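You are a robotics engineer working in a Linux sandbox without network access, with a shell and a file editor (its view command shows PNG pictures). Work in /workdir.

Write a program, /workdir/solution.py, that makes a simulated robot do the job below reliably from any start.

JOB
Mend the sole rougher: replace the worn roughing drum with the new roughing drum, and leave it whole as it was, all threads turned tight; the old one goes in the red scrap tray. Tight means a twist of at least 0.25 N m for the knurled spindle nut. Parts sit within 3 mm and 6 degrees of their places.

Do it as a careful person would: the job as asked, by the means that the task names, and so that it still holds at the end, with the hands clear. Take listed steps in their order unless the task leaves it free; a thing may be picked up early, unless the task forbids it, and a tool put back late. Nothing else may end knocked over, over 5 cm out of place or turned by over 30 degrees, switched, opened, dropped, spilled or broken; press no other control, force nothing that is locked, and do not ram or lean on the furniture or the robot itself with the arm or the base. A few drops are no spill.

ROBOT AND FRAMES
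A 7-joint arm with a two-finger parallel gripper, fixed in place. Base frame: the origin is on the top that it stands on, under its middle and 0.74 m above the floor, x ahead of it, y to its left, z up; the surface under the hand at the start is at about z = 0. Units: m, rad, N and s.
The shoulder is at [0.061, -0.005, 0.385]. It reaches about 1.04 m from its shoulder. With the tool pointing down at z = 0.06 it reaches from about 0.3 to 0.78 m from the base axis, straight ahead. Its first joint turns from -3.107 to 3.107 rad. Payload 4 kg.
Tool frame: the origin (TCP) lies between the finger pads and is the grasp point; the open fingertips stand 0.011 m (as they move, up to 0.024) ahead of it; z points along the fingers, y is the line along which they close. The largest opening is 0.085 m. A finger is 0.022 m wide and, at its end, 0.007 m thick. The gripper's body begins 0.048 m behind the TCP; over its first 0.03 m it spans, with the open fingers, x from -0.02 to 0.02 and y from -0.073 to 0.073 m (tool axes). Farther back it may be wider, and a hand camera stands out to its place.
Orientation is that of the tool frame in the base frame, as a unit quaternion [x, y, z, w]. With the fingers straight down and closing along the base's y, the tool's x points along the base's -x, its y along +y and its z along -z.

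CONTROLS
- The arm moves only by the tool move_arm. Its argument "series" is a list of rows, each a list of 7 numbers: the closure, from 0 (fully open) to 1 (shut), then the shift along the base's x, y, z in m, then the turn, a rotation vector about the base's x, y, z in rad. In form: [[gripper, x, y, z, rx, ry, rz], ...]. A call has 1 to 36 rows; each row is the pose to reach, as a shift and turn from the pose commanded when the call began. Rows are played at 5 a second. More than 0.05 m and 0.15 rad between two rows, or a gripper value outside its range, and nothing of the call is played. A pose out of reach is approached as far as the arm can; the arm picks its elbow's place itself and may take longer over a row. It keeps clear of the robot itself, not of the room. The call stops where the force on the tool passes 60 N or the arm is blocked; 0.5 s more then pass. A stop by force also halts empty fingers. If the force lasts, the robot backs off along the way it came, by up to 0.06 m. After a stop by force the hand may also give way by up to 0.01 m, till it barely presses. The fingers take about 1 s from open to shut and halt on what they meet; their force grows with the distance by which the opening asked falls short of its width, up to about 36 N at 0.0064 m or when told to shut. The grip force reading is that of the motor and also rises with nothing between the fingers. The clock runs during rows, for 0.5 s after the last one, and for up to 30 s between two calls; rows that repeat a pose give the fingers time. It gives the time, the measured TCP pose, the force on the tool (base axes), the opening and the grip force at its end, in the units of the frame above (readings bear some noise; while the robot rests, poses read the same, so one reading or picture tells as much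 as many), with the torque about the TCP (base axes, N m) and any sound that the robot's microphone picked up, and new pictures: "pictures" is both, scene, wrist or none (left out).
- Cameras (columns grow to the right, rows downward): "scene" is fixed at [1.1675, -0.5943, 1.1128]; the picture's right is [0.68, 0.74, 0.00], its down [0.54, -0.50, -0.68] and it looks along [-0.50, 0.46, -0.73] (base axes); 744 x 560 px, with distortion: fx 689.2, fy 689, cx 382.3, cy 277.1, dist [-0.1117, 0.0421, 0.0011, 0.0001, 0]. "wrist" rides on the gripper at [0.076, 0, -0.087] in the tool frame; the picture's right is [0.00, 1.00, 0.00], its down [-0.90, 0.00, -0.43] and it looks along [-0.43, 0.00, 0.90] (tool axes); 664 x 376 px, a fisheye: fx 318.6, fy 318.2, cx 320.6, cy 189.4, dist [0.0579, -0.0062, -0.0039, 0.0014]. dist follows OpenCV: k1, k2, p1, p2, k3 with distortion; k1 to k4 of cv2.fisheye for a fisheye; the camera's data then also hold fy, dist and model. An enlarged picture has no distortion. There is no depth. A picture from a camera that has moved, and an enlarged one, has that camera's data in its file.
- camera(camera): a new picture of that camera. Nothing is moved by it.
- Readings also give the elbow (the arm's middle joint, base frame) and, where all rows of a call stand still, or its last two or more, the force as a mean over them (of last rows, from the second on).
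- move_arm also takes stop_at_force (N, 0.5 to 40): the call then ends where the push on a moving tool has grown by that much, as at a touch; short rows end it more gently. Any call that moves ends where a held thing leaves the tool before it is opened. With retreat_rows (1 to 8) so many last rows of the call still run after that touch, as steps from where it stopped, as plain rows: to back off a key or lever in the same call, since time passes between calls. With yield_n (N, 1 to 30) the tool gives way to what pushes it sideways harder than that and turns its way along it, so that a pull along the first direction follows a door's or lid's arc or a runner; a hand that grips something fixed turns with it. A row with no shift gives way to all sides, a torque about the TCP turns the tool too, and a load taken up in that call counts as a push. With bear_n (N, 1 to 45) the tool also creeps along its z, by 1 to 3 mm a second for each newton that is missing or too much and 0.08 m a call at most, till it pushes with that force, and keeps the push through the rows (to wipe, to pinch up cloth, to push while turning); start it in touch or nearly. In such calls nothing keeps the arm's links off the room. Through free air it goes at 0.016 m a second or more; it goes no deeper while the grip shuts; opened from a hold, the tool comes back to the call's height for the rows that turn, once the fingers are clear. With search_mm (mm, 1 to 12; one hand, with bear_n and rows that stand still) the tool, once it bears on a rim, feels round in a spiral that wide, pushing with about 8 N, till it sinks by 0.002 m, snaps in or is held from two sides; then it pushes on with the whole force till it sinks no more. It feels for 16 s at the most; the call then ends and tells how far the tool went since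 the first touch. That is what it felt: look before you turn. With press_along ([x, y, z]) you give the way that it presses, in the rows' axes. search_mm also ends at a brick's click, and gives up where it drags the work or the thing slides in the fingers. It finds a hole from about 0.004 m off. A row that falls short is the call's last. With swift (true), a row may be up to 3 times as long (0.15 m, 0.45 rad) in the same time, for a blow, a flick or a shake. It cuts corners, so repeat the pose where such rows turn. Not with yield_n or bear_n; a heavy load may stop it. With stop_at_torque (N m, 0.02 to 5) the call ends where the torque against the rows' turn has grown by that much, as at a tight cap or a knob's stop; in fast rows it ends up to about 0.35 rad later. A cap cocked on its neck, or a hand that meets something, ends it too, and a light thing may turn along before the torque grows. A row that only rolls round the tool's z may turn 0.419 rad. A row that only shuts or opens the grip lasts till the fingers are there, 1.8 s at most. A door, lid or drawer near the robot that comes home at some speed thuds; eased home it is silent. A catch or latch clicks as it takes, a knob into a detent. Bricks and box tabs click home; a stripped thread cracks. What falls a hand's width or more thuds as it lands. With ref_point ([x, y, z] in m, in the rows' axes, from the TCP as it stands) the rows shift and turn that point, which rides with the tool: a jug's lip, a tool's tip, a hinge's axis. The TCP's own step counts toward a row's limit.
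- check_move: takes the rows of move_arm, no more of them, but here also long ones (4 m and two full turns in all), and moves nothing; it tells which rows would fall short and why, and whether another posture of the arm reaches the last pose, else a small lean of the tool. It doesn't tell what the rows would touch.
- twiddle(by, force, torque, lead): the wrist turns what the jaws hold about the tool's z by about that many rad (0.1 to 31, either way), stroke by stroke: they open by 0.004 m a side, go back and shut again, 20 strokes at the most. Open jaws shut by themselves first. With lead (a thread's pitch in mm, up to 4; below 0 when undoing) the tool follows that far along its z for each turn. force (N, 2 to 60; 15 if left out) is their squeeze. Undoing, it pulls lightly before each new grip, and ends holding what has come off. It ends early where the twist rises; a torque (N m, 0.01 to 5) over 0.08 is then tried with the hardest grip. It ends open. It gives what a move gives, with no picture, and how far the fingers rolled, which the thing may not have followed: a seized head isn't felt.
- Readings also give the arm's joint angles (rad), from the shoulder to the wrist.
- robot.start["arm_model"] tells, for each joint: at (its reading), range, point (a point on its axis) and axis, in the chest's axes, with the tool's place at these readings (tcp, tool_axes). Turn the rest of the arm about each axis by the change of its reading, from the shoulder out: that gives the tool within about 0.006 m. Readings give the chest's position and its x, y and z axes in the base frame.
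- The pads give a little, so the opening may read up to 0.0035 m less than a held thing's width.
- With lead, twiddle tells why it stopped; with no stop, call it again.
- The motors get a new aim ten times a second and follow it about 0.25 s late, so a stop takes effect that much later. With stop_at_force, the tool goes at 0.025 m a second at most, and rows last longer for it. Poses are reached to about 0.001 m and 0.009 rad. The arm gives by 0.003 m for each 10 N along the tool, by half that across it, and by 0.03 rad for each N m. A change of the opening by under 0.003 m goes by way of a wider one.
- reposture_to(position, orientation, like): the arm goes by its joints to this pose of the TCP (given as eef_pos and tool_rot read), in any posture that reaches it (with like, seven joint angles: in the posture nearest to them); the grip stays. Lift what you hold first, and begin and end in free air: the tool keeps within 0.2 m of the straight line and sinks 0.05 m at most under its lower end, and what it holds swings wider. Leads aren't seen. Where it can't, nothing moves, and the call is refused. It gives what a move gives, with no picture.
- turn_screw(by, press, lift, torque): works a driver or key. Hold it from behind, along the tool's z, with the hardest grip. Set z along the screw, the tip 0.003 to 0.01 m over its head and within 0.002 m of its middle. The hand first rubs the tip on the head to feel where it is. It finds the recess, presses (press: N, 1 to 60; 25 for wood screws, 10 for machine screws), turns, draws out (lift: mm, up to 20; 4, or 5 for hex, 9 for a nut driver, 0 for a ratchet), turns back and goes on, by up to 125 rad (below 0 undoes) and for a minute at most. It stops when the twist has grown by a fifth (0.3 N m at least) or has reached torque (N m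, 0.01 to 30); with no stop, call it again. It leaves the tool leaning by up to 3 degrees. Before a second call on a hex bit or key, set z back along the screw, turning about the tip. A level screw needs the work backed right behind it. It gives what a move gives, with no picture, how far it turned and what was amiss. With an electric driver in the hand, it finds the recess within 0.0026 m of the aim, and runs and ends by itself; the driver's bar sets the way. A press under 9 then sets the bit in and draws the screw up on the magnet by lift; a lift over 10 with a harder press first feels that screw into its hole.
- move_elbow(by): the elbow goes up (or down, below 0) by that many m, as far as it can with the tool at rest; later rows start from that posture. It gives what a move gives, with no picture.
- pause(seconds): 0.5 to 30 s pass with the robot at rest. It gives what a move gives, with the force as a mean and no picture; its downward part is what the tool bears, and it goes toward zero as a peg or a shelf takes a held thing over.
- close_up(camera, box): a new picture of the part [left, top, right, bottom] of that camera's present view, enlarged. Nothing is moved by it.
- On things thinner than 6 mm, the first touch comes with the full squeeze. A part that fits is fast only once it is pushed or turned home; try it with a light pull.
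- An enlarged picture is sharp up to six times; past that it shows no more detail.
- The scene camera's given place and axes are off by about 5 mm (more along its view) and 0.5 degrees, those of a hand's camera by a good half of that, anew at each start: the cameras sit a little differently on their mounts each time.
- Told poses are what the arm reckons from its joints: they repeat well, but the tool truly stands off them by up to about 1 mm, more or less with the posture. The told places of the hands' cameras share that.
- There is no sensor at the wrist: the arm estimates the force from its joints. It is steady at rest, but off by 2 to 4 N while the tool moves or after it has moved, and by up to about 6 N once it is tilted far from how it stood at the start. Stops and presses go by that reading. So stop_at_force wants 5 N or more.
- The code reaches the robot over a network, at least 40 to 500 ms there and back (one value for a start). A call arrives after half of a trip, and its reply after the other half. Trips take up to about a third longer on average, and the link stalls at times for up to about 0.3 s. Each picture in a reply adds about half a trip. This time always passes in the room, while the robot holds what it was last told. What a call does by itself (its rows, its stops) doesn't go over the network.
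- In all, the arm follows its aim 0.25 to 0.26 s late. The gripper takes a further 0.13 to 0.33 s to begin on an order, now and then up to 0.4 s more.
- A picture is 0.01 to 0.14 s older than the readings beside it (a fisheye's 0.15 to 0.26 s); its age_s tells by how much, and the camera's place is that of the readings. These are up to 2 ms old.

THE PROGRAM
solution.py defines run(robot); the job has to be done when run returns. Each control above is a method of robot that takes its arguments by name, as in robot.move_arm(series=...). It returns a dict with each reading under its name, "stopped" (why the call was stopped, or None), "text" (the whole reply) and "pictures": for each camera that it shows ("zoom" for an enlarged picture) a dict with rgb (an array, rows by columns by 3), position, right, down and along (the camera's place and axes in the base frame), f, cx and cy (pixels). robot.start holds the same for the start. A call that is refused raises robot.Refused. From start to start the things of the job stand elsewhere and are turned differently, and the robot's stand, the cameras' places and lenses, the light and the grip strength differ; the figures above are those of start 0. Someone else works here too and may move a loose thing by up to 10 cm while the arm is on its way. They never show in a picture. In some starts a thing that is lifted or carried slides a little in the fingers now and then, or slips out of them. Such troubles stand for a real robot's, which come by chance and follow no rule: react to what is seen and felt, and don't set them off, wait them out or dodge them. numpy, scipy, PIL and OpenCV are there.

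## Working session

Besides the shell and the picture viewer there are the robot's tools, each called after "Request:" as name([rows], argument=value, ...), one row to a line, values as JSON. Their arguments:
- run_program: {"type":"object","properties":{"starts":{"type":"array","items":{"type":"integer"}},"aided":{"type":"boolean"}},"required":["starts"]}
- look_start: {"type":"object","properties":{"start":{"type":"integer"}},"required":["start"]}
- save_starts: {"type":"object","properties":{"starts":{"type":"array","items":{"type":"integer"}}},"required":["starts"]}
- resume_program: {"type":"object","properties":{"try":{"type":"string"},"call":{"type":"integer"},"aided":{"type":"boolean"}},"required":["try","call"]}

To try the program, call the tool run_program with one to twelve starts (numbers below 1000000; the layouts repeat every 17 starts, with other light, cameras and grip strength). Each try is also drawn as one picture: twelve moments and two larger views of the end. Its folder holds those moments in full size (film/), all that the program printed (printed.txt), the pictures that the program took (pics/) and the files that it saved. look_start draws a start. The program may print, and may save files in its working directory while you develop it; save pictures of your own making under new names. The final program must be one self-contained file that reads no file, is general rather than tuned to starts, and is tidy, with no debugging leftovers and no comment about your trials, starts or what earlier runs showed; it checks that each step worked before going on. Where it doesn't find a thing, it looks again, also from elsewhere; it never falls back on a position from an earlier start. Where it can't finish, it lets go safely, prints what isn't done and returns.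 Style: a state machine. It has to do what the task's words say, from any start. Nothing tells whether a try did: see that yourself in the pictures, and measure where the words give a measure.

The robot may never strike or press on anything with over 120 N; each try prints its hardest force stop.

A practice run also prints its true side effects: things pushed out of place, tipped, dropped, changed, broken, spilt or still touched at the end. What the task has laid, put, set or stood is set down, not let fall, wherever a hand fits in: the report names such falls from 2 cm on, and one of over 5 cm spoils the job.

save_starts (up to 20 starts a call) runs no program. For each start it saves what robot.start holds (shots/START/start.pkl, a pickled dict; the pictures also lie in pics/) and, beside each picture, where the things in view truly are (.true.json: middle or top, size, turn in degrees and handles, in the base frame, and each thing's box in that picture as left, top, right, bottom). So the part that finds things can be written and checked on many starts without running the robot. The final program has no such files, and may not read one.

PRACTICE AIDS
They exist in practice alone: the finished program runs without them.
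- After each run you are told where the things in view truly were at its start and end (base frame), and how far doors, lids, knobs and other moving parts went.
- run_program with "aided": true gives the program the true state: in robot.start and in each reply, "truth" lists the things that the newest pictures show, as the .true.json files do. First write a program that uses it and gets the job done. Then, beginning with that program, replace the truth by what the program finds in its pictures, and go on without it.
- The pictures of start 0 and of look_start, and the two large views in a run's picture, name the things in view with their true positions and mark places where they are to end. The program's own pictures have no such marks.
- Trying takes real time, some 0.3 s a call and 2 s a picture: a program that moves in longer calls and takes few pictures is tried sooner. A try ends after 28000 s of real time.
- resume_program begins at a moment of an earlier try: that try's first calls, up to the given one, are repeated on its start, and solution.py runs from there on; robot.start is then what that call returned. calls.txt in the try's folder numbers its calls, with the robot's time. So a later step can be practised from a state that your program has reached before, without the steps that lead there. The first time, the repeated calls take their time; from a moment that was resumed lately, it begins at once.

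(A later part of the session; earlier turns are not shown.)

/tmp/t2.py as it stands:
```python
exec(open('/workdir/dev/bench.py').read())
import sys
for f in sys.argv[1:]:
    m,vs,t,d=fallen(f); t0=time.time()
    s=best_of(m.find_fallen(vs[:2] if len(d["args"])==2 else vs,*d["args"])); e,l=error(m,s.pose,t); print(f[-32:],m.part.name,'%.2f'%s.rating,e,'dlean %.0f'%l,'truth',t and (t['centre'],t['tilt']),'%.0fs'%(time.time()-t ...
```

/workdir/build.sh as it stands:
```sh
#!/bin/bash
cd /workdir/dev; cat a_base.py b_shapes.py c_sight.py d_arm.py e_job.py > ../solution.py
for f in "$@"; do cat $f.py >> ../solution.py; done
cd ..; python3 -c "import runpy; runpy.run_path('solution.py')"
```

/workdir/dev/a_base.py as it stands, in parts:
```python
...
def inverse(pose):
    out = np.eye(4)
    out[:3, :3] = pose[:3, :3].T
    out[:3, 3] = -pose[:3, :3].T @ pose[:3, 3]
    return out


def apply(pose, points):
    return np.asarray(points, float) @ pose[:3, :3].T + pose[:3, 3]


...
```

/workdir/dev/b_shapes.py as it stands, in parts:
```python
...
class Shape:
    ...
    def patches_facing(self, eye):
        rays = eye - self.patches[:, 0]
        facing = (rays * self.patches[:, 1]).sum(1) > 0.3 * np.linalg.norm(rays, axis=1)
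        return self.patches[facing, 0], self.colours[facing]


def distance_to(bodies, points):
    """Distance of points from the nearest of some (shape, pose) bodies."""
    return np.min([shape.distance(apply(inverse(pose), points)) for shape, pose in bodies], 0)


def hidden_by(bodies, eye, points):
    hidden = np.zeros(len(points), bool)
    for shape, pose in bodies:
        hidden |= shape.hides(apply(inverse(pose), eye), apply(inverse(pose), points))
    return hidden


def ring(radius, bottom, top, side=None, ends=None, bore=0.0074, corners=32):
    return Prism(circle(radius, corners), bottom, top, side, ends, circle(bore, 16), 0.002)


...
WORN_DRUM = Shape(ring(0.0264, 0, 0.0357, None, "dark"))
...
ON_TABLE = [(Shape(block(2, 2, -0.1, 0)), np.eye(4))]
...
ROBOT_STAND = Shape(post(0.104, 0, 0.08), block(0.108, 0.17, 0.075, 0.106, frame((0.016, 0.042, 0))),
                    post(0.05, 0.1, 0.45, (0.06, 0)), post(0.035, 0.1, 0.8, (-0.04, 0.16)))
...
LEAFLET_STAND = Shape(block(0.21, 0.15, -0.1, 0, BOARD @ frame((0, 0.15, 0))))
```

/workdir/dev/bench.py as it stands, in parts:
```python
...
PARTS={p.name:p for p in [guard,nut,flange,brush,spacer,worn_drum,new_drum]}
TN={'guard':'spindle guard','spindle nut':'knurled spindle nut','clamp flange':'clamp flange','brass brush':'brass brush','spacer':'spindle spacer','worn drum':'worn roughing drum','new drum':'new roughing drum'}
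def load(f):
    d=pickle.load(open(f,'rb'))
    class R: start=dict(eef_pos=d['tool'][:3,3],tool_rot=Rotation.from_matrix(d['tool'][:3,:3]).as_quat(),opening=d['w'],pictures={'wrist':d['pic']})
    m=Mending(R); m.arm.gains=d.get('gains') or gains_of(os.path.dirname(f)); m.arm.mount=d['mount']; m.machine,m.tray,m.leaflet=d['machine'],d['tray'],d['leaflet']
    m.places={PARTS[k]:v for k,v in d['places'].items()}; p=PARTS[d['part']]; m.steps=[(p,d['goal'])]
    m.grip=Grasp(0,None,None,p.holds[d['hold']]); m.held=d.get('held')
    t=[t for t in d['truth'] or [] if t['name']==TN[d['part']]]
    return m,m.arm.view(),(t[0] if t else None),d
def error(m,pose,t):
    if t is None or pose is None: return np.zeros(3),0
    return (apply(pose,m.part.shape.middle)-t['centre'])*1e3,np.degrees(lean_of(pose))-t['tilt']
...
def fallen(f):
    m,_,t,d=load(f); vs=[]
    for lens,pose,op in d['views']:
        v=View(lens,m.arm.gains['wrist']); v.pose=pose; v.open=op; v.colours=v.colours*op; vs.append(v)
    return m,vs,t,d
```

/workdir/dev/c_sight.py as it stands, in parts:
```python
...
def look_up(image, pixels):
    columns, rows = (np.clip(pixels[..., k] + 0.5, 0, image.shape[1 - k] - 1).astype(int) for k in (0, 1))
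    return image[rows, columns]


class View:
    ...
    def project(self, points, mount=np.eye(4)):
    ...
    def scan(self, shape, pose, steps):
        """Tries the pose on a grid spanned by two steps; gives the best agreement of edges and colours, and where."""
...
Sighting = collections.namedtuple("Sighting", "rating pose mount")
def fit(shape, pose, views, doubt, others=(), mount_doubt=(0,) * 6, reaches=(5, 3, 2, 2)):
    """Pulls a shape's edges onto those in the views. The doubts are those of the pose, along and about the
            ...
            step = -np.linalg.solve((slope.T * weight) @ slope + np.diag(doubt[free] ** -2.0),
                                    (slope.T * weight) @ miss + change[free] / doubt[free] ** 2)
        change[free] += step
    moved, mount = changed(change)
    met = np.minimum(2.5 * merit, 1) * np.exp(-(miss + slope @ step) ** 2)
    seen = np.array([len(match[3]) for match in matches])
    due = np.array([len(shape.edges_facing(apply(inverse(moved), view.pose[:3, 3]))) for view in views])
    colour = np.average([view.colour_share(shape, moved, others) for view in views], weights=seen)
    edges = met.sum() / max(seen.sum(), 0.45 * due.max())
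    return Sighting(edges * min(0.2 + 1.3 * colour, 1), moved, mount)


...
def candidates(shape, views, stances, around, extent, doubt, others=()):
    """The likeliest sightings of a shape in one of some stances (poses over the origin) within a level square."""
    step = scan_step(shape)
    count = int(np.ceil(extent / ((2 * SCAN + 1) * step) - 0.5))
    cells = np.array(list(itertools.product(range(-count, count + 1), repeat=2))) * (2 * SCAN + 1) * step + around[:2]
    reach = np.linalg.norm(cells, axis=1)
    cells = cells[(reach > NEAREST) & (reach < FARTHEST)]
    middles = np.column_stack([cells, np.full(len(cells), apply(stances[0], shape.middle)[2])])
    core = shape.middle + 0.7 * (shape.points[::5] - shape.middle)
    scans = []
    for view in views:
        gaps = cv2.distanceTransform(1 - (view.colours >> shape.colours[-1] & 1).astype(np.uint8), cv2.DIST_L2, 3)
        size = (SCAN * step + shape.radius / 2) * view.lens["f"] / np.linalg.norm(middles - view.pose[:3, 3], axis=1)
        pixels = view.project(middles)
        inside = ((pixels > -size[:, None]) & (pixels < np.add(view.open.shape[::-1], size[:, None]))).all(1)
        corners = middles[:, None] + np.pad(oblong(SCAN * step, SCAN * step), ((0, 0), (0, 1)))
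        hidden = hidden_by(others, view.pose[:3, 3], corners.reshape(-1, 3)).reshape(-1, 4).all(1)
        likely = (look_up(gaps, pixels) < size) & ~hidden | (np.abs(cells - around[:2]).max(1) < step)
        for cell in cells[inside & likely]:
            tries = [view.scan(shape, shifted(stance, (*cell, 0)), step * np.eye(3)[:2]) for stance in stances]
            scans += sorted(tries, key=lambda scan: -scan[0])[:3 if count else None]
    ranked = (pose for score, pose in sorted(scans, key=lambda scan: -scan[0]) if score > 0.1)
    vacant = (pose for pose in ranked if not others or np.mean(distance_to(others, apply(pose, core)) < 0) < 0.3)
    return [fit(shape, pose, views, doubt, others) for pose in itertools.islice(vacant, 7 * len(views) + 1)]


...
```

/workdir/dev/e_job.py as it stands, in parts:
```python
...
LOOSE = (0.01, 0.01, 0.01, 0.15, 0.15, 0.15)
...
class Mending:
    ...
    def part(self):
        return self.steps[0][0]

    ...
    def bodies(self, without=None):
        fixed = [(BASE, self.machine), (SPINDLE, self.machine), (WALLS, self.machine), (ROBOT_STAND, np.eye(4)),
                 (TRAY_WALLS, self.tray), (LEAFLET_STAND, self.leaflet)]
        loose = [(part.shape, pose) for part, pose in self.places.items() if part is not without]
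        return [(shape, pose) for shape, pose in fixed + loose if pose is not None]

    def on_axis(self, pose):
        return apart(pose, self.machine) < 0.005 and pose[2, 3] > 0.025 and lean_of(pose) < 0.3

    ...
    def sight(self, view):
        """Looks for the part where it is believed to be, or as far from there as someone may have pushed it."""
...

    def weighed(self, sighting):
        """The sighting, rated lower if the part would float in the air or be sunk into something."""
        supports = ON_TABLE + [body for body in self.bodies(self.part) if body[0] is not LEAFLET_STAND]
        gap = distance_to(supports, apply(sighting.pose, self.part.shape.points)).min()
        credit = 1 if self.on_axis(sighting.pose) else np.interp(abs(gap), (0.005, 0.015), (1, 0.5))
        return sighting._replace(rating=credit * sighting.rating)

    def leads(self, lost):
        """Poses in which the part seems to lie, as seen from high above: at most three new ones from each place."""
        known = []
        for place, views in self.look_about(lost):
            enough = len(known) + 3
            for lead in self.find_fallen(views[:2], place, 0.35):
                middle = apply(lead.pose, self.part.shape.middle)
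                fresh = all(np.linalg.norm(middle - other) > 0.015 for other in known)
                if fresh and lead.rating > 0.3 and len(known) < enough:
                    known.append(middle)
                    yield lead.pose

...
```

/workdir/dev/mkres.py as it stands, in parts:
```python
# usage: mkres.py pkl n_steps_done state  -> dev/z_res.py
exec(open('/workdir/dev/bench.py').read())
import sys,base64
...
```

View /tmp/m.png

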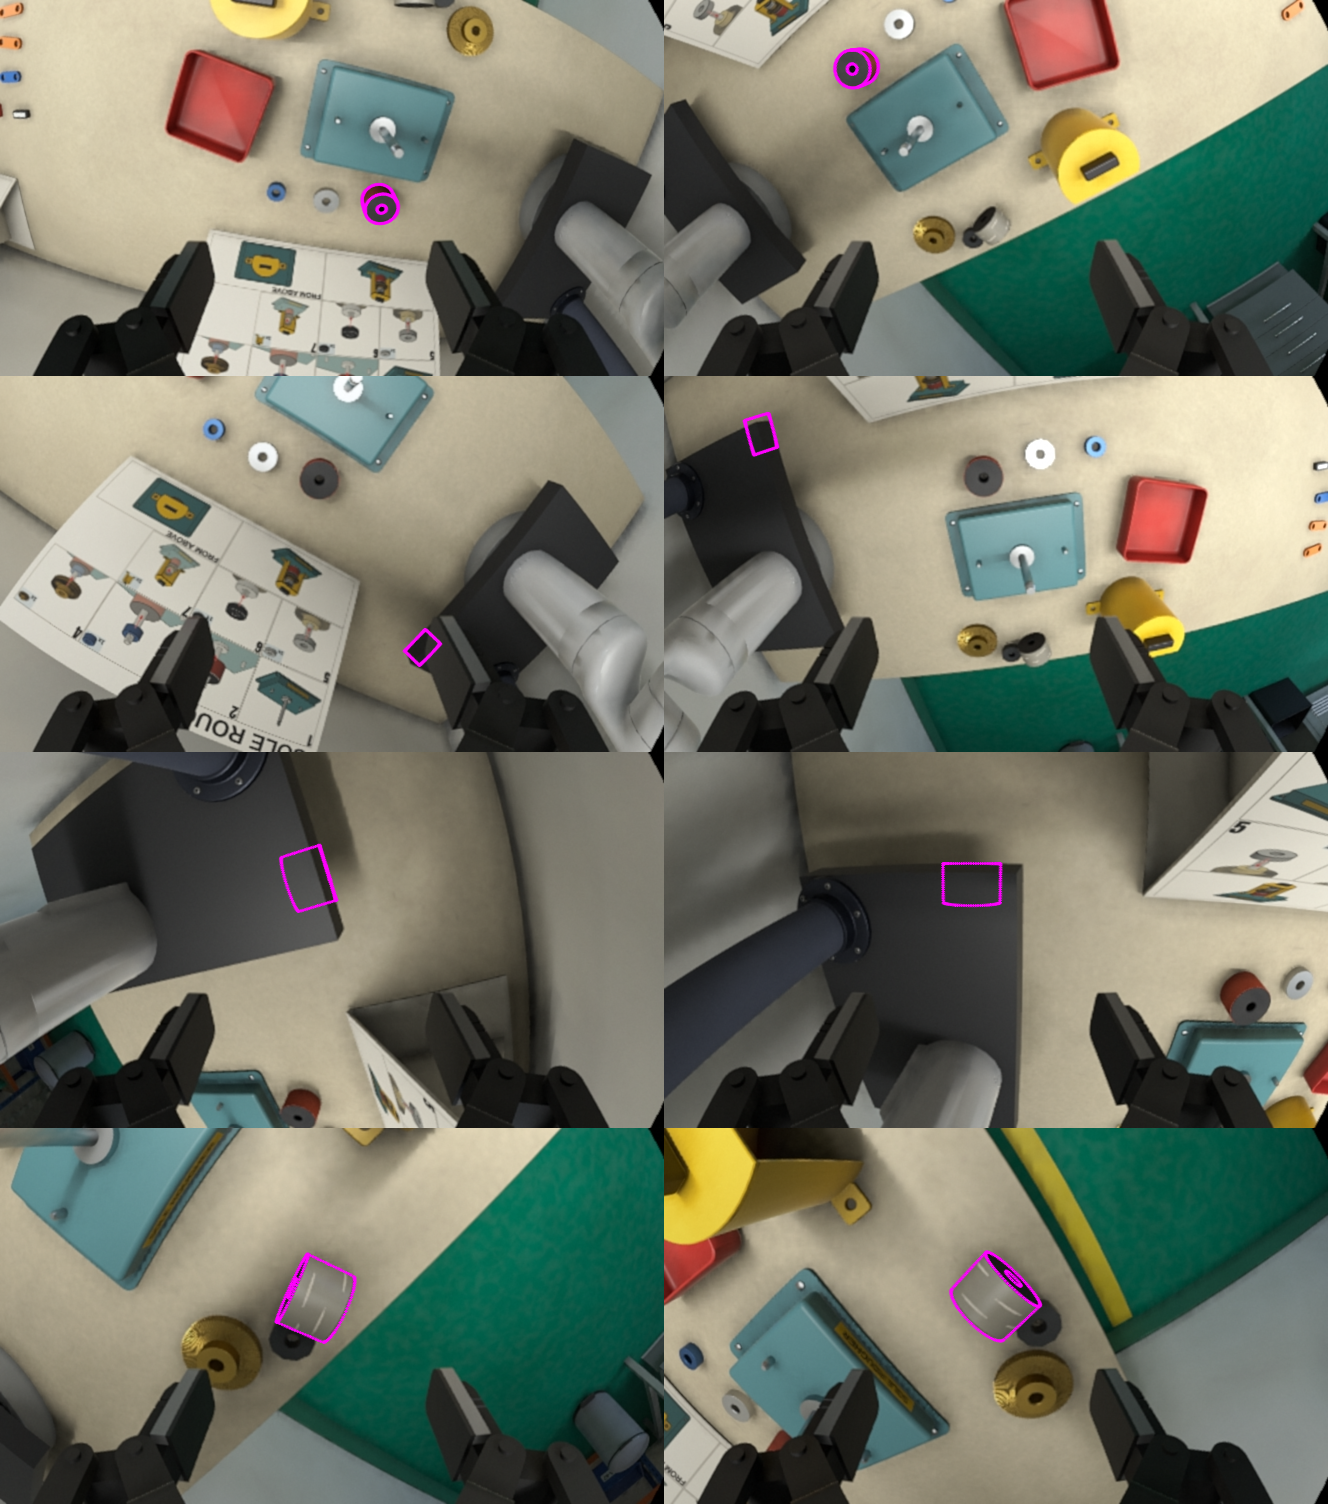

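```bash
cd /workdir && export OMP_NUM_THREADS=1 OPENBLAS_NUM_THREADS=1; cat > /tmp/t14.py <<'EOF'
exec(open('/workdir/dev/bench.py').read())
S=Shape(ring(0.0264, 0, 0.0357, "pale", None))
for f in sorted(glob.glob('runs/0[23][2-9]*/fallen_*.pkl')+glob.glob('runs/021*/fallen_*.pkl')+glob.glob('runs/033*/sight_*.pkl')+glob.glob('runs/028*/sight_*.pkl')):
    d=pickle.load(open(f,'rb'))
    if d['part']!='worn drum': continue
    if 'fallen' in f:
        m,vs,t,d=fallen(f)
        if len(d['args'])==2: continue
        s=fit(WORN_DRUM,d['args'][2][0],vs,LOOSE,m.bodies(m.part))
    else:
        m,v,t,d=load(f); vs=[v]; s=m.sight(v)
    if s.pose is None or t is None or np.linalg.norm(error(m,s.pose,t)[0])>5: continue
    for v in vs:
        pts,col=S.patches_facing(apply(inverse(s.pose),v.pose[:3,3])); px=v.project(apply(s.pose,pts)); px=px[(look_up(v.open,px)>0)&~hidden_by(m.bodies(m.part),v.pose[:3,3],apply(s.pose,pts))]
        if len(px):
            h=cv2.cvtColor(np.float32(look_up(v.image,px)*m.arm.gains['wrist'])[None],cv2.COLOR_RGB2HSV)[0]; print(f[5:],t['tilt'],len(px),h.min(0),np.median(h,0),h.max(0))
EOF
python3 /tmp/t14.py
```

```text
028_start205/sight_119.pkl 0 6 [6.85 0.54 0.2 ] [8.11 0.66 0.23] [8.43 0.7  0.29]
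028_start211/sight_093.pkl 0 7 [6.78 0.47 0.22] [7.46 0.65 0.24] [8.38 0.7  0.31]
028_start212/sight_096.pkl 0 7 [6.81 0.62 0.21] [7.53 0.73 0.23] [8.32 0.75 0.33]
028_start213/sight_092.pkl 0 7 [6.55 0.41 0.23] [7.55 0.49 0.27] [8.87 0.66 0.4 ]
028_start214/sight_093.pkl 0 6 [6.78 0.62 0.2 ] [7.43 0.69 0.22] [8.69 0.72 0.25]
028_start215/sight_096.pkl 0 6 [5.73 0.49 0.27] [8.89 0.6  0.28] [9.59 0.7  0.32]
028_start219/sight_092.pkl 0 7 [6.19 0.49 0.23] [8.28 0.59 0.27] [9.52 0.68 0.36]
033_start216/sight_106.pkl 0 7 [7.01 0.46 0.21] [7.41 0.57 0.23] [8.65 0.69 0.31]
033_start222/sight_107.pkl 0 6 [7.41 0.59 0.2 ] [7.97 0.64 0.23] [8.24 0.66 0.29]
033_start223/sight_105.pkl 0 7 [6.42 0.61 0.24] [8.8  0.67 0.27] [9.26 0.74 0.33]
033_start224/sight_104.pkl 0 7 [7.78 0.31 0.21] [8.71 0.63 0.25] [11.83  0.68  0.44]
033_start225/sight_105.pkl 0 7 [6.08 0.52 0.25] [9.22 0.55 0.28] [10.85  0.69  0.37]
033_start226/sight_103.pkl 0 6 [9.27 0.41 0.18] [11.42  0.54  0.21] [13.39  0.66  0.28]
033_start228/fallen_127.pkl 0 5 [50.06  0.11  0.28] [58.18  0.12  0.31] [73.04  0.14  0.35]
033_start228/fallen_127.pkl 0 5 [76.23  0.08  0.18] [80.84  0.11  0.24] [84.54  0.14  0.37]
033_start228/sight_348.pkl 90 5 [39.91  0.15  0.6 ] [41.29  0.15  0.71] [42.04  0.17  0.72]
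033_start228/sight_352.pkl 90 5 [40.71  0.15  0.51] [41.15  0.16  0.62] [42.26  0.17  0.67]
033_start228/sight_369.pkl 0 2 [35.31  0.23  0.35] [36.65  0.24  0.38] [37.99  0.26  0.4 ]
033_start229/sight_108.pkl 0 7 [6.74 0.58 0.22] [7.16 0.69 0.24] [7.64 0.71 0.32]
033_start237/sight_105.pkl 0 7 [4.6  0.59 0.21] [8.69 0.64 0.23] [10.38  0.7   0.29]
```

```bash
cd /workdir && python3 - <<'EOF'
p='dev/c_sight.py'; s=open(p).read()
s=s.replace('''    edges = met.sum() / max(seen.sum(), 0.45 * due.max())
    return Sighting(edges * min(0.2 + 1.3 * colour, 1), moved, mount)
''','''    return Sighting(met.mean() * min((seen / due).max() / 0.45, 1) * min(0.2 + 1.3 * colour, 1), moved, mount)
''')
s=s.replace('''    core = shape.middle + 0.7 * (shape.points[::5] - shape.middle)
    scans = []
''','''    scans = []
''')
s=s.replace('''    ranked = (pose for score, pose in sorted(scans, key=lambda scan: -scan[0]) if score > 0.1)
    vacant = (pose for pose in ranked if not others or np.mean(distance_to(others, apply(pose, core)) < 0) < 0.3)
    return [fit(shape, pose, views, doubt, others) for pose in itertools.islice(vacant, 7 * len(views) + 1)]
''','''    scans.sort(key=lambda scan: -scan[0])
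    poses = (pose for score, pose in scans if score > 0.1 and not overlaps(shape, pose, others))
    return [fit(shape, pose, views, doubt, others) for pose in itertools.islice(poses, 7 * len(views) + 1)]
''')
open(p,'w').write(s)
p='dev/b_shapes.py'; s=open(p).read()
s=s.replace('''def ring(radius''','''def overlaps(shape, pose, bodies):
    core = shape.middle + 0.7 * (shape.points[::5] - shape.middle)
    return bool(bodies) and np.mean(distance_to(bodies, apply(pose, core)) < 0) > 0.3


def ring(radius''',1)
open(p,'w').write(s)
p='dev/e_job.py'; s=open(p).read()
a=s.index('    def weighed('); b=s.index('    def leads(')
s=s[:a]+'''    def weighed(self, sighting):
        """The sighting, rated lower if the part would float in the air or be sunk into something."""
        shape, pose, others = self.part.shape, sighting.pose, self.bodies(self.part)
        supports = ON_TABLE + [body for body in others if body[0] not in (LEAFLET_STAND, ROBOT_STAND)]
        gap = distance_to(supports, apply(pose, shape.points)).min()
        credit = 1 if self.on_axis(pose) else np.interp(abs(gap), (0.005, 0.015), (1, 0.5))
        return sighting._replace(rating=0 if overlaps(shape, pose, others) else credit * sighting.rating)

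'''+s[b:]
open(p,'w').write(s)
EOF
./build.sh z_log; export OMP_NUM_THREADS=1 OPENBLAS_NUM_THREADS=1; sed -i 's/print(f\[-32:\]/print(f[-28:]/' /tmp/t2.py; python3 /tmp/t2.py runs/033_start228/fallen_*.pkl > /tmp/f1.txt 2>&1 & python3 /tmp/t2.py runs/033_start21*/fallen_*.pkl runs/033_start22[59]/fallen_*.pkl runs/028_start2{04,05,11,15}/fallen_*.pkl runs/027*/fallen* runs/032*/fallen* > /tmp/f2.txt 2>&1; wait; cat /tmp/f1.txt /tmp/f2.txt
```

```text
/033_start228/fallen_101.pkl worn drum 0.72 [-1.08 -1.19 -2.03] dlean 4 truth ([0.42, -0.055, 0.06], 0) 4s
/033_start228/fallen_108.pkl worn drum 0.00 [-35.5  121.67 -42.57] dlean 1 truth ([0.42, -0.055, 0.06], 0) 1s
/033_start228/fallen_120.pkl worn drum 0.73 [ 1.09 -2.87 -4.19] dlean 5 truth ([0.42, -0.055, 0.06], 0) 3s
/033_start228/fallen_127.pkl worn drum 0.77 [ 0.04 -0.94 -0.91] dlean 0 truth ([0.42, -0.055, 0.06], 0) 3s
/033_start228/fallen_141.pkl worn drum 0.80 [187.85 -14.44   8.39] dlean -33 truth ([0.423, -0.248, 0.025], 90) 11s
/033_start228/fallen_147.pkl worn drum 0.00 [-38.49 314.89  -7.45] dlean -89 truth ([0.423, -0.248, 0.025], 90) 0s
/033_start228/fallen_159.pkl worn drum 0.53 [ 32.7  163.28  37.42] dlean -32 truth ([0.423, -0.248, 0.025], 90) 8s
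/033_start228/fallen_166.pkl worn drum 0.27 [-351.12  446.83    0.35] dlean -1 truth ([0.423, -0.248, 0.025], 90) 2s
/033_start228/fallen_174.pkl worn drum 0.19 [ 18.98 183.84 141.16] dlean -1 truth ([0.423, -0.248, 0.025], 90) 5s
/033_start228/fallen_182.pkl worn drum 0.20 [-369.76  464.75   -8.41] dlean -1 truth ([0.423, -0.248, 0.025], 90) 2s
/033_start228/fallen_187.pkl worn drum 0.81 [-512.96  440.17    1.43] dlean 3 truth ([0.423, -0.248, 0.025], 90) 2s
/033_start228/fallen_193.pkl worn drum 0.00 [-38.42 314.75  -7.48] dlean -89 truth ([0.423, -0.248, 0.025], 90) 0s
/033_start228/fallen_205.pkl worn drum 0.54 [ 31.84 171.05  49.98] dlean -32 truth ([0.423, -0.248, 0.025], 90) 8s
/033_start228/fallen_212.pkl worn drum 0.00 [-38.42 314.89  -7.59] dlean -89 truth ([0.423, -0.248, 0.025], 90) 0s
/033_start228/fallen_224.pkl worn drum 0.55 [ 31.86 171.99  50.86] dlean -32 truth ([0.423, -0.248, 0.025], 90) 7s
/033_start228/fallen_231.pkl worn drum 0.30 [-364.74  468.85    0.23] dlean 8 truth ([0.423, -0.248, 0.025], 90) 2s
/033_start228/fallen_239.pkl worn drum 0.18 [ 11.36 188.97  36.11] dlean 0 truth ([0.423, -0.248, 0.025], 90) 5s
/033_start228/fallen_246.pkl worn drum 0.16 [ 19.53 177.03 141.39] dlean 0 truth ([0.423, -0.248, 0.025], 90) 5s
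/033_start228/fallen_252.pkl worn drum 0.73 [-353.84  441.41    4.35] dlean 3 truth ([0.423, -0.248, 0.025], 90) 3s
/033_start228/fallen_259.pkl worn drum 0.00 [-38.45 314.75  -7.49] dlean -89 truth ([0.423, -0.248, 0.025], 90) 0s
/033_start228/fallen_271.pkl worn drum 0.53 [ 32.79 162.99  36.72] dlean -32 truth ([0.423, -0.248, 0.025], 90) 7s
/033_start228/fallen_278.pkl worn drum 0.29 [-348.29  436.19    0.49] dlean -31 truth ([0.423, -0.248, 0.025], 90) 2s
/033_start228/fallen_285.pkl worn drum 0.16 [ 19.38 178.21 141.47] dlean 0 truth ([0.423, -0.248, 0.025], 90) 5s
/033_start228/fallen_293.pkl worn drum 0.19 [ 11.34 189.56  39.6 ] dlean 0 truth ([0.423, -0.248, 0.025], 90) 5s
/033_start228/fallen_298.pkl worn drum 0.74 [-354.1   441.53    4.27] dlean 3 truth ([0.423, -0.248, 0.025], 90) 2s
/033_start228/fallen_304.pkl worn drum 0.48 [-339.09  438.01   10.02] dlean 12 truth ([0.423, -0.248, 0.025], 90) 2s
/033_start228/fallen_311.pkl worn drum 0.68 [-66.69 165.67  35.74] dlean -34 truth ([0.423, -0.248, 0.025], 90) 5s
/033_start228/fallen_318.pkl worn drum 0.00 [-38.44 314.81  -7.91] dlean -89 truth ([0.423, -0.248, 0.025], 90) 0s
/033_start228/fallen_330.pkl worn drum 0.53 [ 31.93 163.36  36.7 ] dlean -32 truth ([0.423, -0.248, 0.025], 90) 8s
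/033_start228/fallen_337.pkl worn drum 0.16 [ 20.06 183.21  44.84] dlean -1 truth ([0.423, -0.248, 0.025], 90) 5s
/033_start228/fallen_345.pkl worn drum 0.61 [-0.22 -1.07  1.17] dlean -0 truth ([0.423, -0.248, 0.025], 90) 2s
/033_start216/fallen_142.pkl spacer 0.86 [ 0.35  1.   -0.08] dlean -177 truth ([0.561, 0.285, 0.007], 180) 1s
/033_start216/fallen_149.pkl spacer 0.77 [ 0.04  1.62 -0.55] dlean -1 truth ([0.561, 0.285, 0.007], 180) 1s
/033_start225/fallen_142.pkl spacer 0.89 [ 0.41 -0.46 -0.98] dlean 0 truth ([0.325, -0.362, 0.007], 0) 1s
/033_start225/fallen_148.pkl spacer 0.85 [ 0.45  0.33 -1.02] dlean 1 truth ([0.325, -0.362, 0.007], 0) 1s
/033_start229/fallen_160.pkl brass brush 0.78 [-1.45 -0.93 -1.54] dlean 1 truth ([0.314, -0.179, 0.012], 0) 4s
/033_start229/fallen_167.pkl brass brush 0.73 [-1.15 -0.4  -0.8 ] dlean 1 truth ([0.314, -0.179, 0.012], 0) 2s
/028_start204/fallen_160.pkl clamp flange 0.85 [-1.11 -0.24  1.22] dlean 5 truth ([0.568, 0.109, 0.006], 0) 5s
/028_start204/fallen_166.pkl clamp flange 0.80 [-1.29  0.78 -0.25] dlean 2 truth ([0.568, 0.109, 0.006], 0) 2s
/028_start205/fallen_077.pkl spacer 0.80 [ 0.09  0.87 -0.18] dlean 2 truth ([0.37, -0.005, 0.085], 0) 1s
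/028_start205/fallen_083.pkl spacer 0.82 [ 0.11  0.99 -1.18] dlean 2 truth ([0.37, -0.005, 0.085], 0) 2s
/028_start211/fallen_158.pkl clamp flange 0.88 [-0.52 -1.02 -0.68] dlean 2 truth ([0.475, 0.086, 0.006], 0) 5s
/028_start211/fallen_164.pkl clamp flange 0.79 [-0.33 -1.08 -0.99] dlean 1 truth ([0.475, 0.086, 0.006], 0) 1s
/028_start215/fallen_198.pkl guard 0.79 [ 1.22  0.11 -2.1 ] dlean 0 truth ([0.256, -0.304, 0.073], 0) 9s
/028_start215/fallen_204.pkl guard 0.77 [ 0.88  0.07 -1.53] dlean 0 truth ([0.256, -0.304, 0.073], 0) 2s
/027_start205/fallen_041.pkl spindle nut 0.44 [   1.66 -344.03   12.92] dlean 121 truth ([0.122, 0.064, 0.009], 0) 14s
/027_start205/fallen_047.pkl spindle nut 0.17 [145.26  40.96  13.34] dlean 89 truth ([0.122, 0.064, 0.009], 0) 5s
/027_start205/fallen_052.pkl spindle nut 0.56 [-115.06  177.95    3.23] dlean 69 truth ([0.122, 0.064, 0.009], 0) 14s
/032_start216/fallen_007.pkl spindle nut 0.70 [ 6.33  5.24 -7.2 ] dlean 2 truth ([0.804, 0.524, 0.018], 90) 4s
/032_start216/fallen_014.pkl spindle nut 0.62 [1.58 1.71 0.66] dlean -1 truth ([0.804, 0.524, 0.018], 90) 4s
/032_start216/fallen_040.pkl spindle nut 0.85 [ 0.23  1.32 -2.6 ] dlean 2 truth ([0.704, 0.137, 0.009], 0) 3s
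/032_start216/fallen_047.pkl spindle nut 0.79 [ 0.14  1.54 -0.44] dlean 3 truth ([0.704, 0.137, 0.009], 0) 2s
```

```bash
cd /workdir; ls; ls dev; wc -l dev/{a_base,b_shapes,c_sight,d_arm,e_job}.py; cat build.sh
```

```text
build.sh
dev
dev_bak1
dev_bak2
dev_bak3
mont.py
pics
runs
seg.sh
shots
solution.py
start0
tr.sh
a_base.py
aided1.py
b_shapes.py
bench.py
c_sight.py
cam.py
d_arm.py
data.py
e1.py
e2.py
e3.py
e4.py
e_job.py
hb.py
kin.py
lib0.py
lib1.py
mkres.py
o1.py
o2.py
plan.py
sb.py
z_cal.py
z_drop.py
z_elbow.py
z_guard.py
z_ins.py
z_lim.py
z_log.py
z_res.py
z_three.py
z_tq.py
   88 dev/a_base.py
  168 dev/b_shapes.py
  212 dev/c_sight.py
  238 dev/d_arm.py
  717 dev/e_job.py
 1423 total
#!/bin/bash
cd /workdir/dev; cat a_base.py b_shapes.py c_sight.py d_arm.py e_job.py > ../solution.py
for f in "$@"; do cat $f.py >> ../solution.py; done
cd ..; python3 -c "import runpy; runpy.run_path('solution.py')"
```

```bash
cd /workdir; cat dev/a_base.py dev/b_shapes.py
```

```text
"""Mends the sole rougher: takes it apart, swaps the worn drum for the new one and builds it up again.

Things are found by fitting models of their edges to the pictures. A state machine works through the steps,
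looks at each result, and goes looking for any part that has slipped, fallen or been moved.
"""
import collections
import contextlib
import dataclasses
import enum
import itertools

import cv2
import numpy as np
from scipy.spatial.transform import Rotation

UP = np.array([0.0, 0.0, 1.0])


# ---------------------------------------------------------------- poses (4 x 4 matrices)

def wrap(angle):
    return (angle + np.pi) % (2 * np.pi) - np.pi


def frame(position=(0, 0, 0), turn=(0, 0, 0)):
    pose = np.eye(4)
    pose[:3, :3] = Rotation.from_rotvec(turn).as_matrix()
    pose[:3, 3] = position
    return pose


def upright(x, y, z=0.0, yaw=0.0):
    return frame((x, y, z), (0, 0, yaw))


def inverse(pose):
    out = np.eye(4)
    out[:3, :3] = pose[:3, :3].T
    out[:3, 3] = -pose[:3, :3].T @ pose[:3, 3]
    return out


def apply(pose, points):
    return np.asarray(points, float) @ pose[:3, :3].T + pose[:3, 3]


def shifted(pose, by):
    return frame(by) @ pose


def raised(pose, by):
    return shifted(pose, (0, 0, by))


def turn_between(first, second):
    return Rotation.from_matrix(second[:3, :3] @ first[:3, :3].T).as_rotvec()


def blend(first, second, share):
    pose = frame(turn=share * turn_between(first, second)) @ first
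    pose[:3, 3] = first[:3, 3] + share * (second[:3, 3] - first[:3, 3])
    return pose


def apart(first, second):
    return np.linalg.norm(first[:2, 3] - second[:2, 3])


def yaw_of(pose):
    return np.arctan2(pose[1, 0], pose[0, 0])


def lean_of(pose):
    return np.arccos(np.clip(pose[2, 2], -1, 1))


def hand_pose(position, heading, tilt=0.0):
    """Fingers down with the camera towards the heading; a tilt swings the fingers that way too."""
    return frame(position, (0, 0, heading)) @ frame(turn=(np.pi, 0, 0)) @ frame(turn=(0, tilt, 0))


def heading_of(tool):
    return np.arctan2(tool[0, 1], -tool[1, 1])


def fingertip(opening):
    """How far the fingertips stand ahead of the TCP."""
    return np.sqrt(0.057 ** 2 - (opening / 2 - 0.005) ** 2) - 0.032


# ---------------------------------------------------------------- shapes, built of convex prisms

COLOURS = {  # ranges of hue (degrees), saturation and brightness
    "yellow": ((30, 65), (0.45, 1), (0.12, 1)), "teal": ((60, 205), (0.07, 0.55), (0.15, 0.9)),
    "red": ((-15, 20), (0.36, 1), (0.15, 1)), "blue": ((192, 240), (0.3, 1), (0.12, 1)),
    "dark": ((-30, 330), (0, 0.15), (0, 0.52)), "grey": ((-30, 330), (0, 0.14), (0.2, 1)),
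    "pale": ((-30, 330), (0, 0.35), (0.45, 1)), "table": ((15, 70), (0.05, 0.42), (0.3, 1))}
TABLE_RGB = np.array([0.755, 0.7, 0.59])  # as a camera without a cast shows it


def circle(radius, corners=32, start=0.0, end=None):
    angles = np.linspace(start, start + 2 * np.pi if end is None else end, corners, endpoint=end is not None)
    return radius * np.column_stack([np.cos(angles), np.sin(angles)])


def oblong(half_x, half_y, rounding=0.0, middle=(0, 0)):
    signs = ((1, 1), (-1, 1), (-1, -1), (1, -1))
    arcs = [circle(rounding, 5 if rounding else 1, k * np.pi / 2, (k + 1) * np.pi / 2) for k in range(4)]
    inner = np.array([half_x, half_y]) - rounding
    return np.vstack([arc + inner * sign for arc, sign in zip(arcs, signs)]) + middle


def trace(outline, height, step):
    """Evenly spaced points round an outline, with its direction and outward normal at each."""
    sides = np.roll(outline, -1, 0) - outline
    lengths = np.linalg.norm(sides, axis=1)
    starts = np.cumsum(lengths) - lengths
    count = max(12, int(lengths.sum() / step))
    run = (np.arange(count) + 0.5) * lengths.sum() / count
    side = np.searchsorted(starts, run) - 1
    along = np.column_stack([sides[side] / lengths[side, None], np.zeros(count)])
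    points = np.column_stack([outline[side], np.full(count, height)]) + along * (run - starts[side])[:, None]
    return points, along, np.cross(along, UP)


class Prism:
    """A convex solid: its planes, samples of its edges (point, direction, the two normals that meet there)
    and coloured patches (point, normal) on its side and ends. A hole is an outline drawn on both ends."""

    def __init__(self, outline, bottom, top, side=None, ends=None, hole=None, step=0.003, pose=np.eye(4)):
        walls = np.cross(np.column_stack([np.roll(outline, -1, 0) - outline, np.zeros(len(outline))]), UP)
        walls /= np.linalg.norm(walls, axis=1, keepdims=True)
        edges, creases, patches, colours = [], [], [], []
        for height, facing in ((top, UP), (bottom, -UP)):
            edges += [(point, along, facing, out) for point, along, out in zip(*trace(outline, height, step))]
            if hole is not None:
                edges += [(point, along, facing, facing) for point, along, _ in zip(*trace(hole, height, step))]
            if ends:
                points = trace(0.72 * outline + 0.28 * outline.mean(0), height, 4 * step)[0]
                patches += [(point, facing) for point in points]
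                colours += [list(COLOURS).index(ends)] * len(points)
        if side:
            points, _, outs = trace(outline, (bottom + top) / 2, 4 * step)
            patches += zip(points, outs)
            colours += [list(COLOURS).index(side)] * len(points)
        creases += [True] * len(edges)
        for corner, before, after in zip(outline, np.roll(walls, 1, 0), walls):
            for height in np.arange(bottom + step, top - step / 2, step):
                edges.append((np.r_[corner, height], UP, before, after))
                creases.append(before @ after < 0.6)
        self.creases, self.colours = np.array(creases), np.array(colours, int)
        self.edges = np.reshape(edges, (-1, 4, 3)) @ pose[:3, :3].T
        self.patches = np.reshape(patches, (-1, 2, 3)) @ pose[:3, :3].T
        self.edges[:, 0] += pose[:3, 3]
        self.patches[:, 0] += pose[:3, 3]
        self.normals = np.vstack([walls, UP, -UP]) @ pose[:3, :3].T
        self.offsets = np.r_[(walls[:, :2] * outline).sum(1), top, -bottom] + self.normals @ pose[:3, 3]

    def distance(self, points):
        return (points @ self.normals.T - self.offsets).max(-1)

    def hides(self, eye, points):
        rate = (eye - points) @ self.normals.T + 1e-12
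        crossing = (self.offsets - 0.0006 - points @ self.normals.T) / rate
        return np.where(rate < 0, crossing, 0).max(1, initial=0) < np.where(rate > 0, crossing, 1).min(1)


class Shape:
    def __init__(self, *prisms):
        self.prisms = prisms
        edges, creases, patches, colours = (np.concatenate([getattr(prism, name) for prism in prisms])
                                            for name in ("edges", "creases", "patches", "colours"))
        bare = self.distance(edges[:, 0]) > -0.0004
        self.edges, self.creases, self.points = edges[bare], creases[bare], edges[bare, 0]
        bare = self.distance(patches[:, 0] + 0.001 * patches[:, 1]) > 0
        self.patches, self.colours = patches[bare], colours[bare]
        self.middle = (self.points.min(0) + self.points.max(0)) / 2
        self.radius = np.linalg.norm(self.points - self.middle, axis=1).max()

    def distance(self, points):
        return np.min([prism.distance(points) for prism in self.prisms], 0)

    def hides(self, eye, points):
        return np.any([prism.hides(eye, points) for prism in self.prisms], 0)

    def edges_facing(self, eye):
        """Creases show from either side, curved walls only at their outline."""
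        first, second = (((eye - self.points) * self.edges[:, k]).sum(1) > 0 for k in (2, 3))
        return self.edges[np.where(self.creases, first | second, first ^ second)]

    def patches_facing(self, eye):
        rays = eye - self.patches[:, 0]
        facing = (rays * self.patches[:, 1]).sum(1) > 0.3 * np.linalg.norm(rays, axis=1)
        return self.patches[facing, 0], self.colours[facing]


def distance_to(bodies, points):
    """Distance of points from the nearest of some (shape, pose) bodies."""
    return np.min([shape.distance(apply(inverse(pose), points)) for shape, pose in bodies], 0)


def hidden_by(bodies, eye, points):
    hidden = np.zeros(len(points), bool)
    for shape, pose in bodies:
        hidden |= shape.hides(apply(inverse(pose), eye), apply(inverse(pose), points))
    return hidden


def overlaps(shape, pose, bodies):
    core = shape.middle + 0.7 * (shape.points[::5] - shape.middle)
    return bool(bodies) and np.mean(distance_to(bodies, apply(pose, core)) < 0) > 0.3


def ring(radius, bottom, top, side=None, ends=None, bore=0.0074, corners=32):
    return Prism(circle(radius, corners), bottom, top, side, ends, circle(bore, 16), 0.002)


def block(half_x, half_y, bottom, top, pose=np.eye(4)):
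    return Prism(oblong(half_x, half_y), bottom, top, step=1, pose=pose)


def post(radius, bottom, top, middle=(0, 0)):
    return Prism(circle(radius, 12) + middle, bottom, top, step=1)


def guard_prisms(foot):
    ears = [Prism(oblong(0.0123, 0.0118, 0.003, (x, 0)), foot, foot + 0.0051, hole=circle(0.0053, 12) + (x, 0))
            for x in (-PIN, PIN)]
    return [Prism(circle(0.0521, 24, -np.pi / 6, 7 * np.pi / 6), foot, foot + 0.124, "yellow", "yellow", step=0.004),
            Prism(oblong(0.0215, 0.0065, 0.002, (0, 0.012)), foot + 0.123, foot + 0.1432), *ears]


BLOCK_TOP, GUARD_SEAT, SPINDLE_TOP, PIN, TRAY_FLOOR = 0.030, 0.034, 0.140, 0.064, 0.004
BASE = Shape(Prism(oblong(0.1053, 0.0752, 0.010), 0, 0.0036, step=0.006),
             Prism(oblong(0.0845, 0.0696, 0.006), 0.002, BLOCK_TOP, None, "teal", step=0.006))
MACHINE = Shape(*BASE.prisms, *guard_prisms(GUARD_SEAT))
GUARD = Shape(*guard_prisms(0))
NUT = Shape(ring(0.019, 0.004, 0.0172, "dark", "dark", 0.0063, 10), ring(0.012, 0, 0.005, bore=0.0063))
FLANGE = Shape(ring(0.0208, 0, 0.0116, None, "grey"))
BRUSH = Shape(ring(0.0363, 0.002, 0.0105, None, "yellow"), ring(0.0179, 0.0105, 0.023), ring(0.0179, 0, 0.002))
SPACER = Shape(ring(0.0149, 0, 0.014, "blue", "blue"))
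WORN_DRUM = Shape(ring(0.0264, 0, 0.0357, None, "dark"))
NEW_DRUM = Shape(ring(0.0265, 0, 0.036, "red", "dark"))
TRAY = Shape(Prism(oblong(0.0633, 0.0633, 0.012), 0, 0.040, "red", "red", step=0.005))
BOARD = frame((0, -0.0965, 0), (1.1, 0, 0))
LEAFLET = Shape(Prism(oblong(0.21, 0.149, middle=(0, 0.149)), -0.002, 0, None, "pale", step=0.012, pose=BOARD),
                Prism(oblong(0.047, 0.035, middle=(0.101, 0.048)), 0, 0.0002, None, "teal", step=0.006, pose=BOARD))

ON_TABLE = [(Shape(block(2, 2, -0.1, 0)), np.eye(4))]
WALLS = Shape(block(2, 0.5, -1, 2, frame((0, 0.94, 0))), block(0.5, 2, -1, 2, frame((-1.09, 0, 0))))
ROBOT_STAND = Shape(post(0.104, 0, 0.08), block(0.108, 0.17, 0.075, 0.106, frame((0.016, 0.042, 0))),
                    post(0.05, 0.1, 0.45, (0.06, 0)), post(0.035, 0.1, 0.8, (-0.04, 0.16)))
SPINDLE = Shape(post(0.006, BLOCK_TOP, SPINDLE_TOP), *(post(0.0035, BLOCK_TOP, 0.05, (x, 0)) for x in (-PIN, PIN)))
TRAY_WALLS = Shape(*(block(0.003, 0.065, 0, 0.04, upright(0, 0, 0, k * np.pi / 2) @ frame((0.062, 0, 0)))
                     for k in range(4)))
LEAFLET_STAND = Shape(block(0.21, 0.15, -0.1, 0, BOARD @ frame((0, 0.15, 0))))
```

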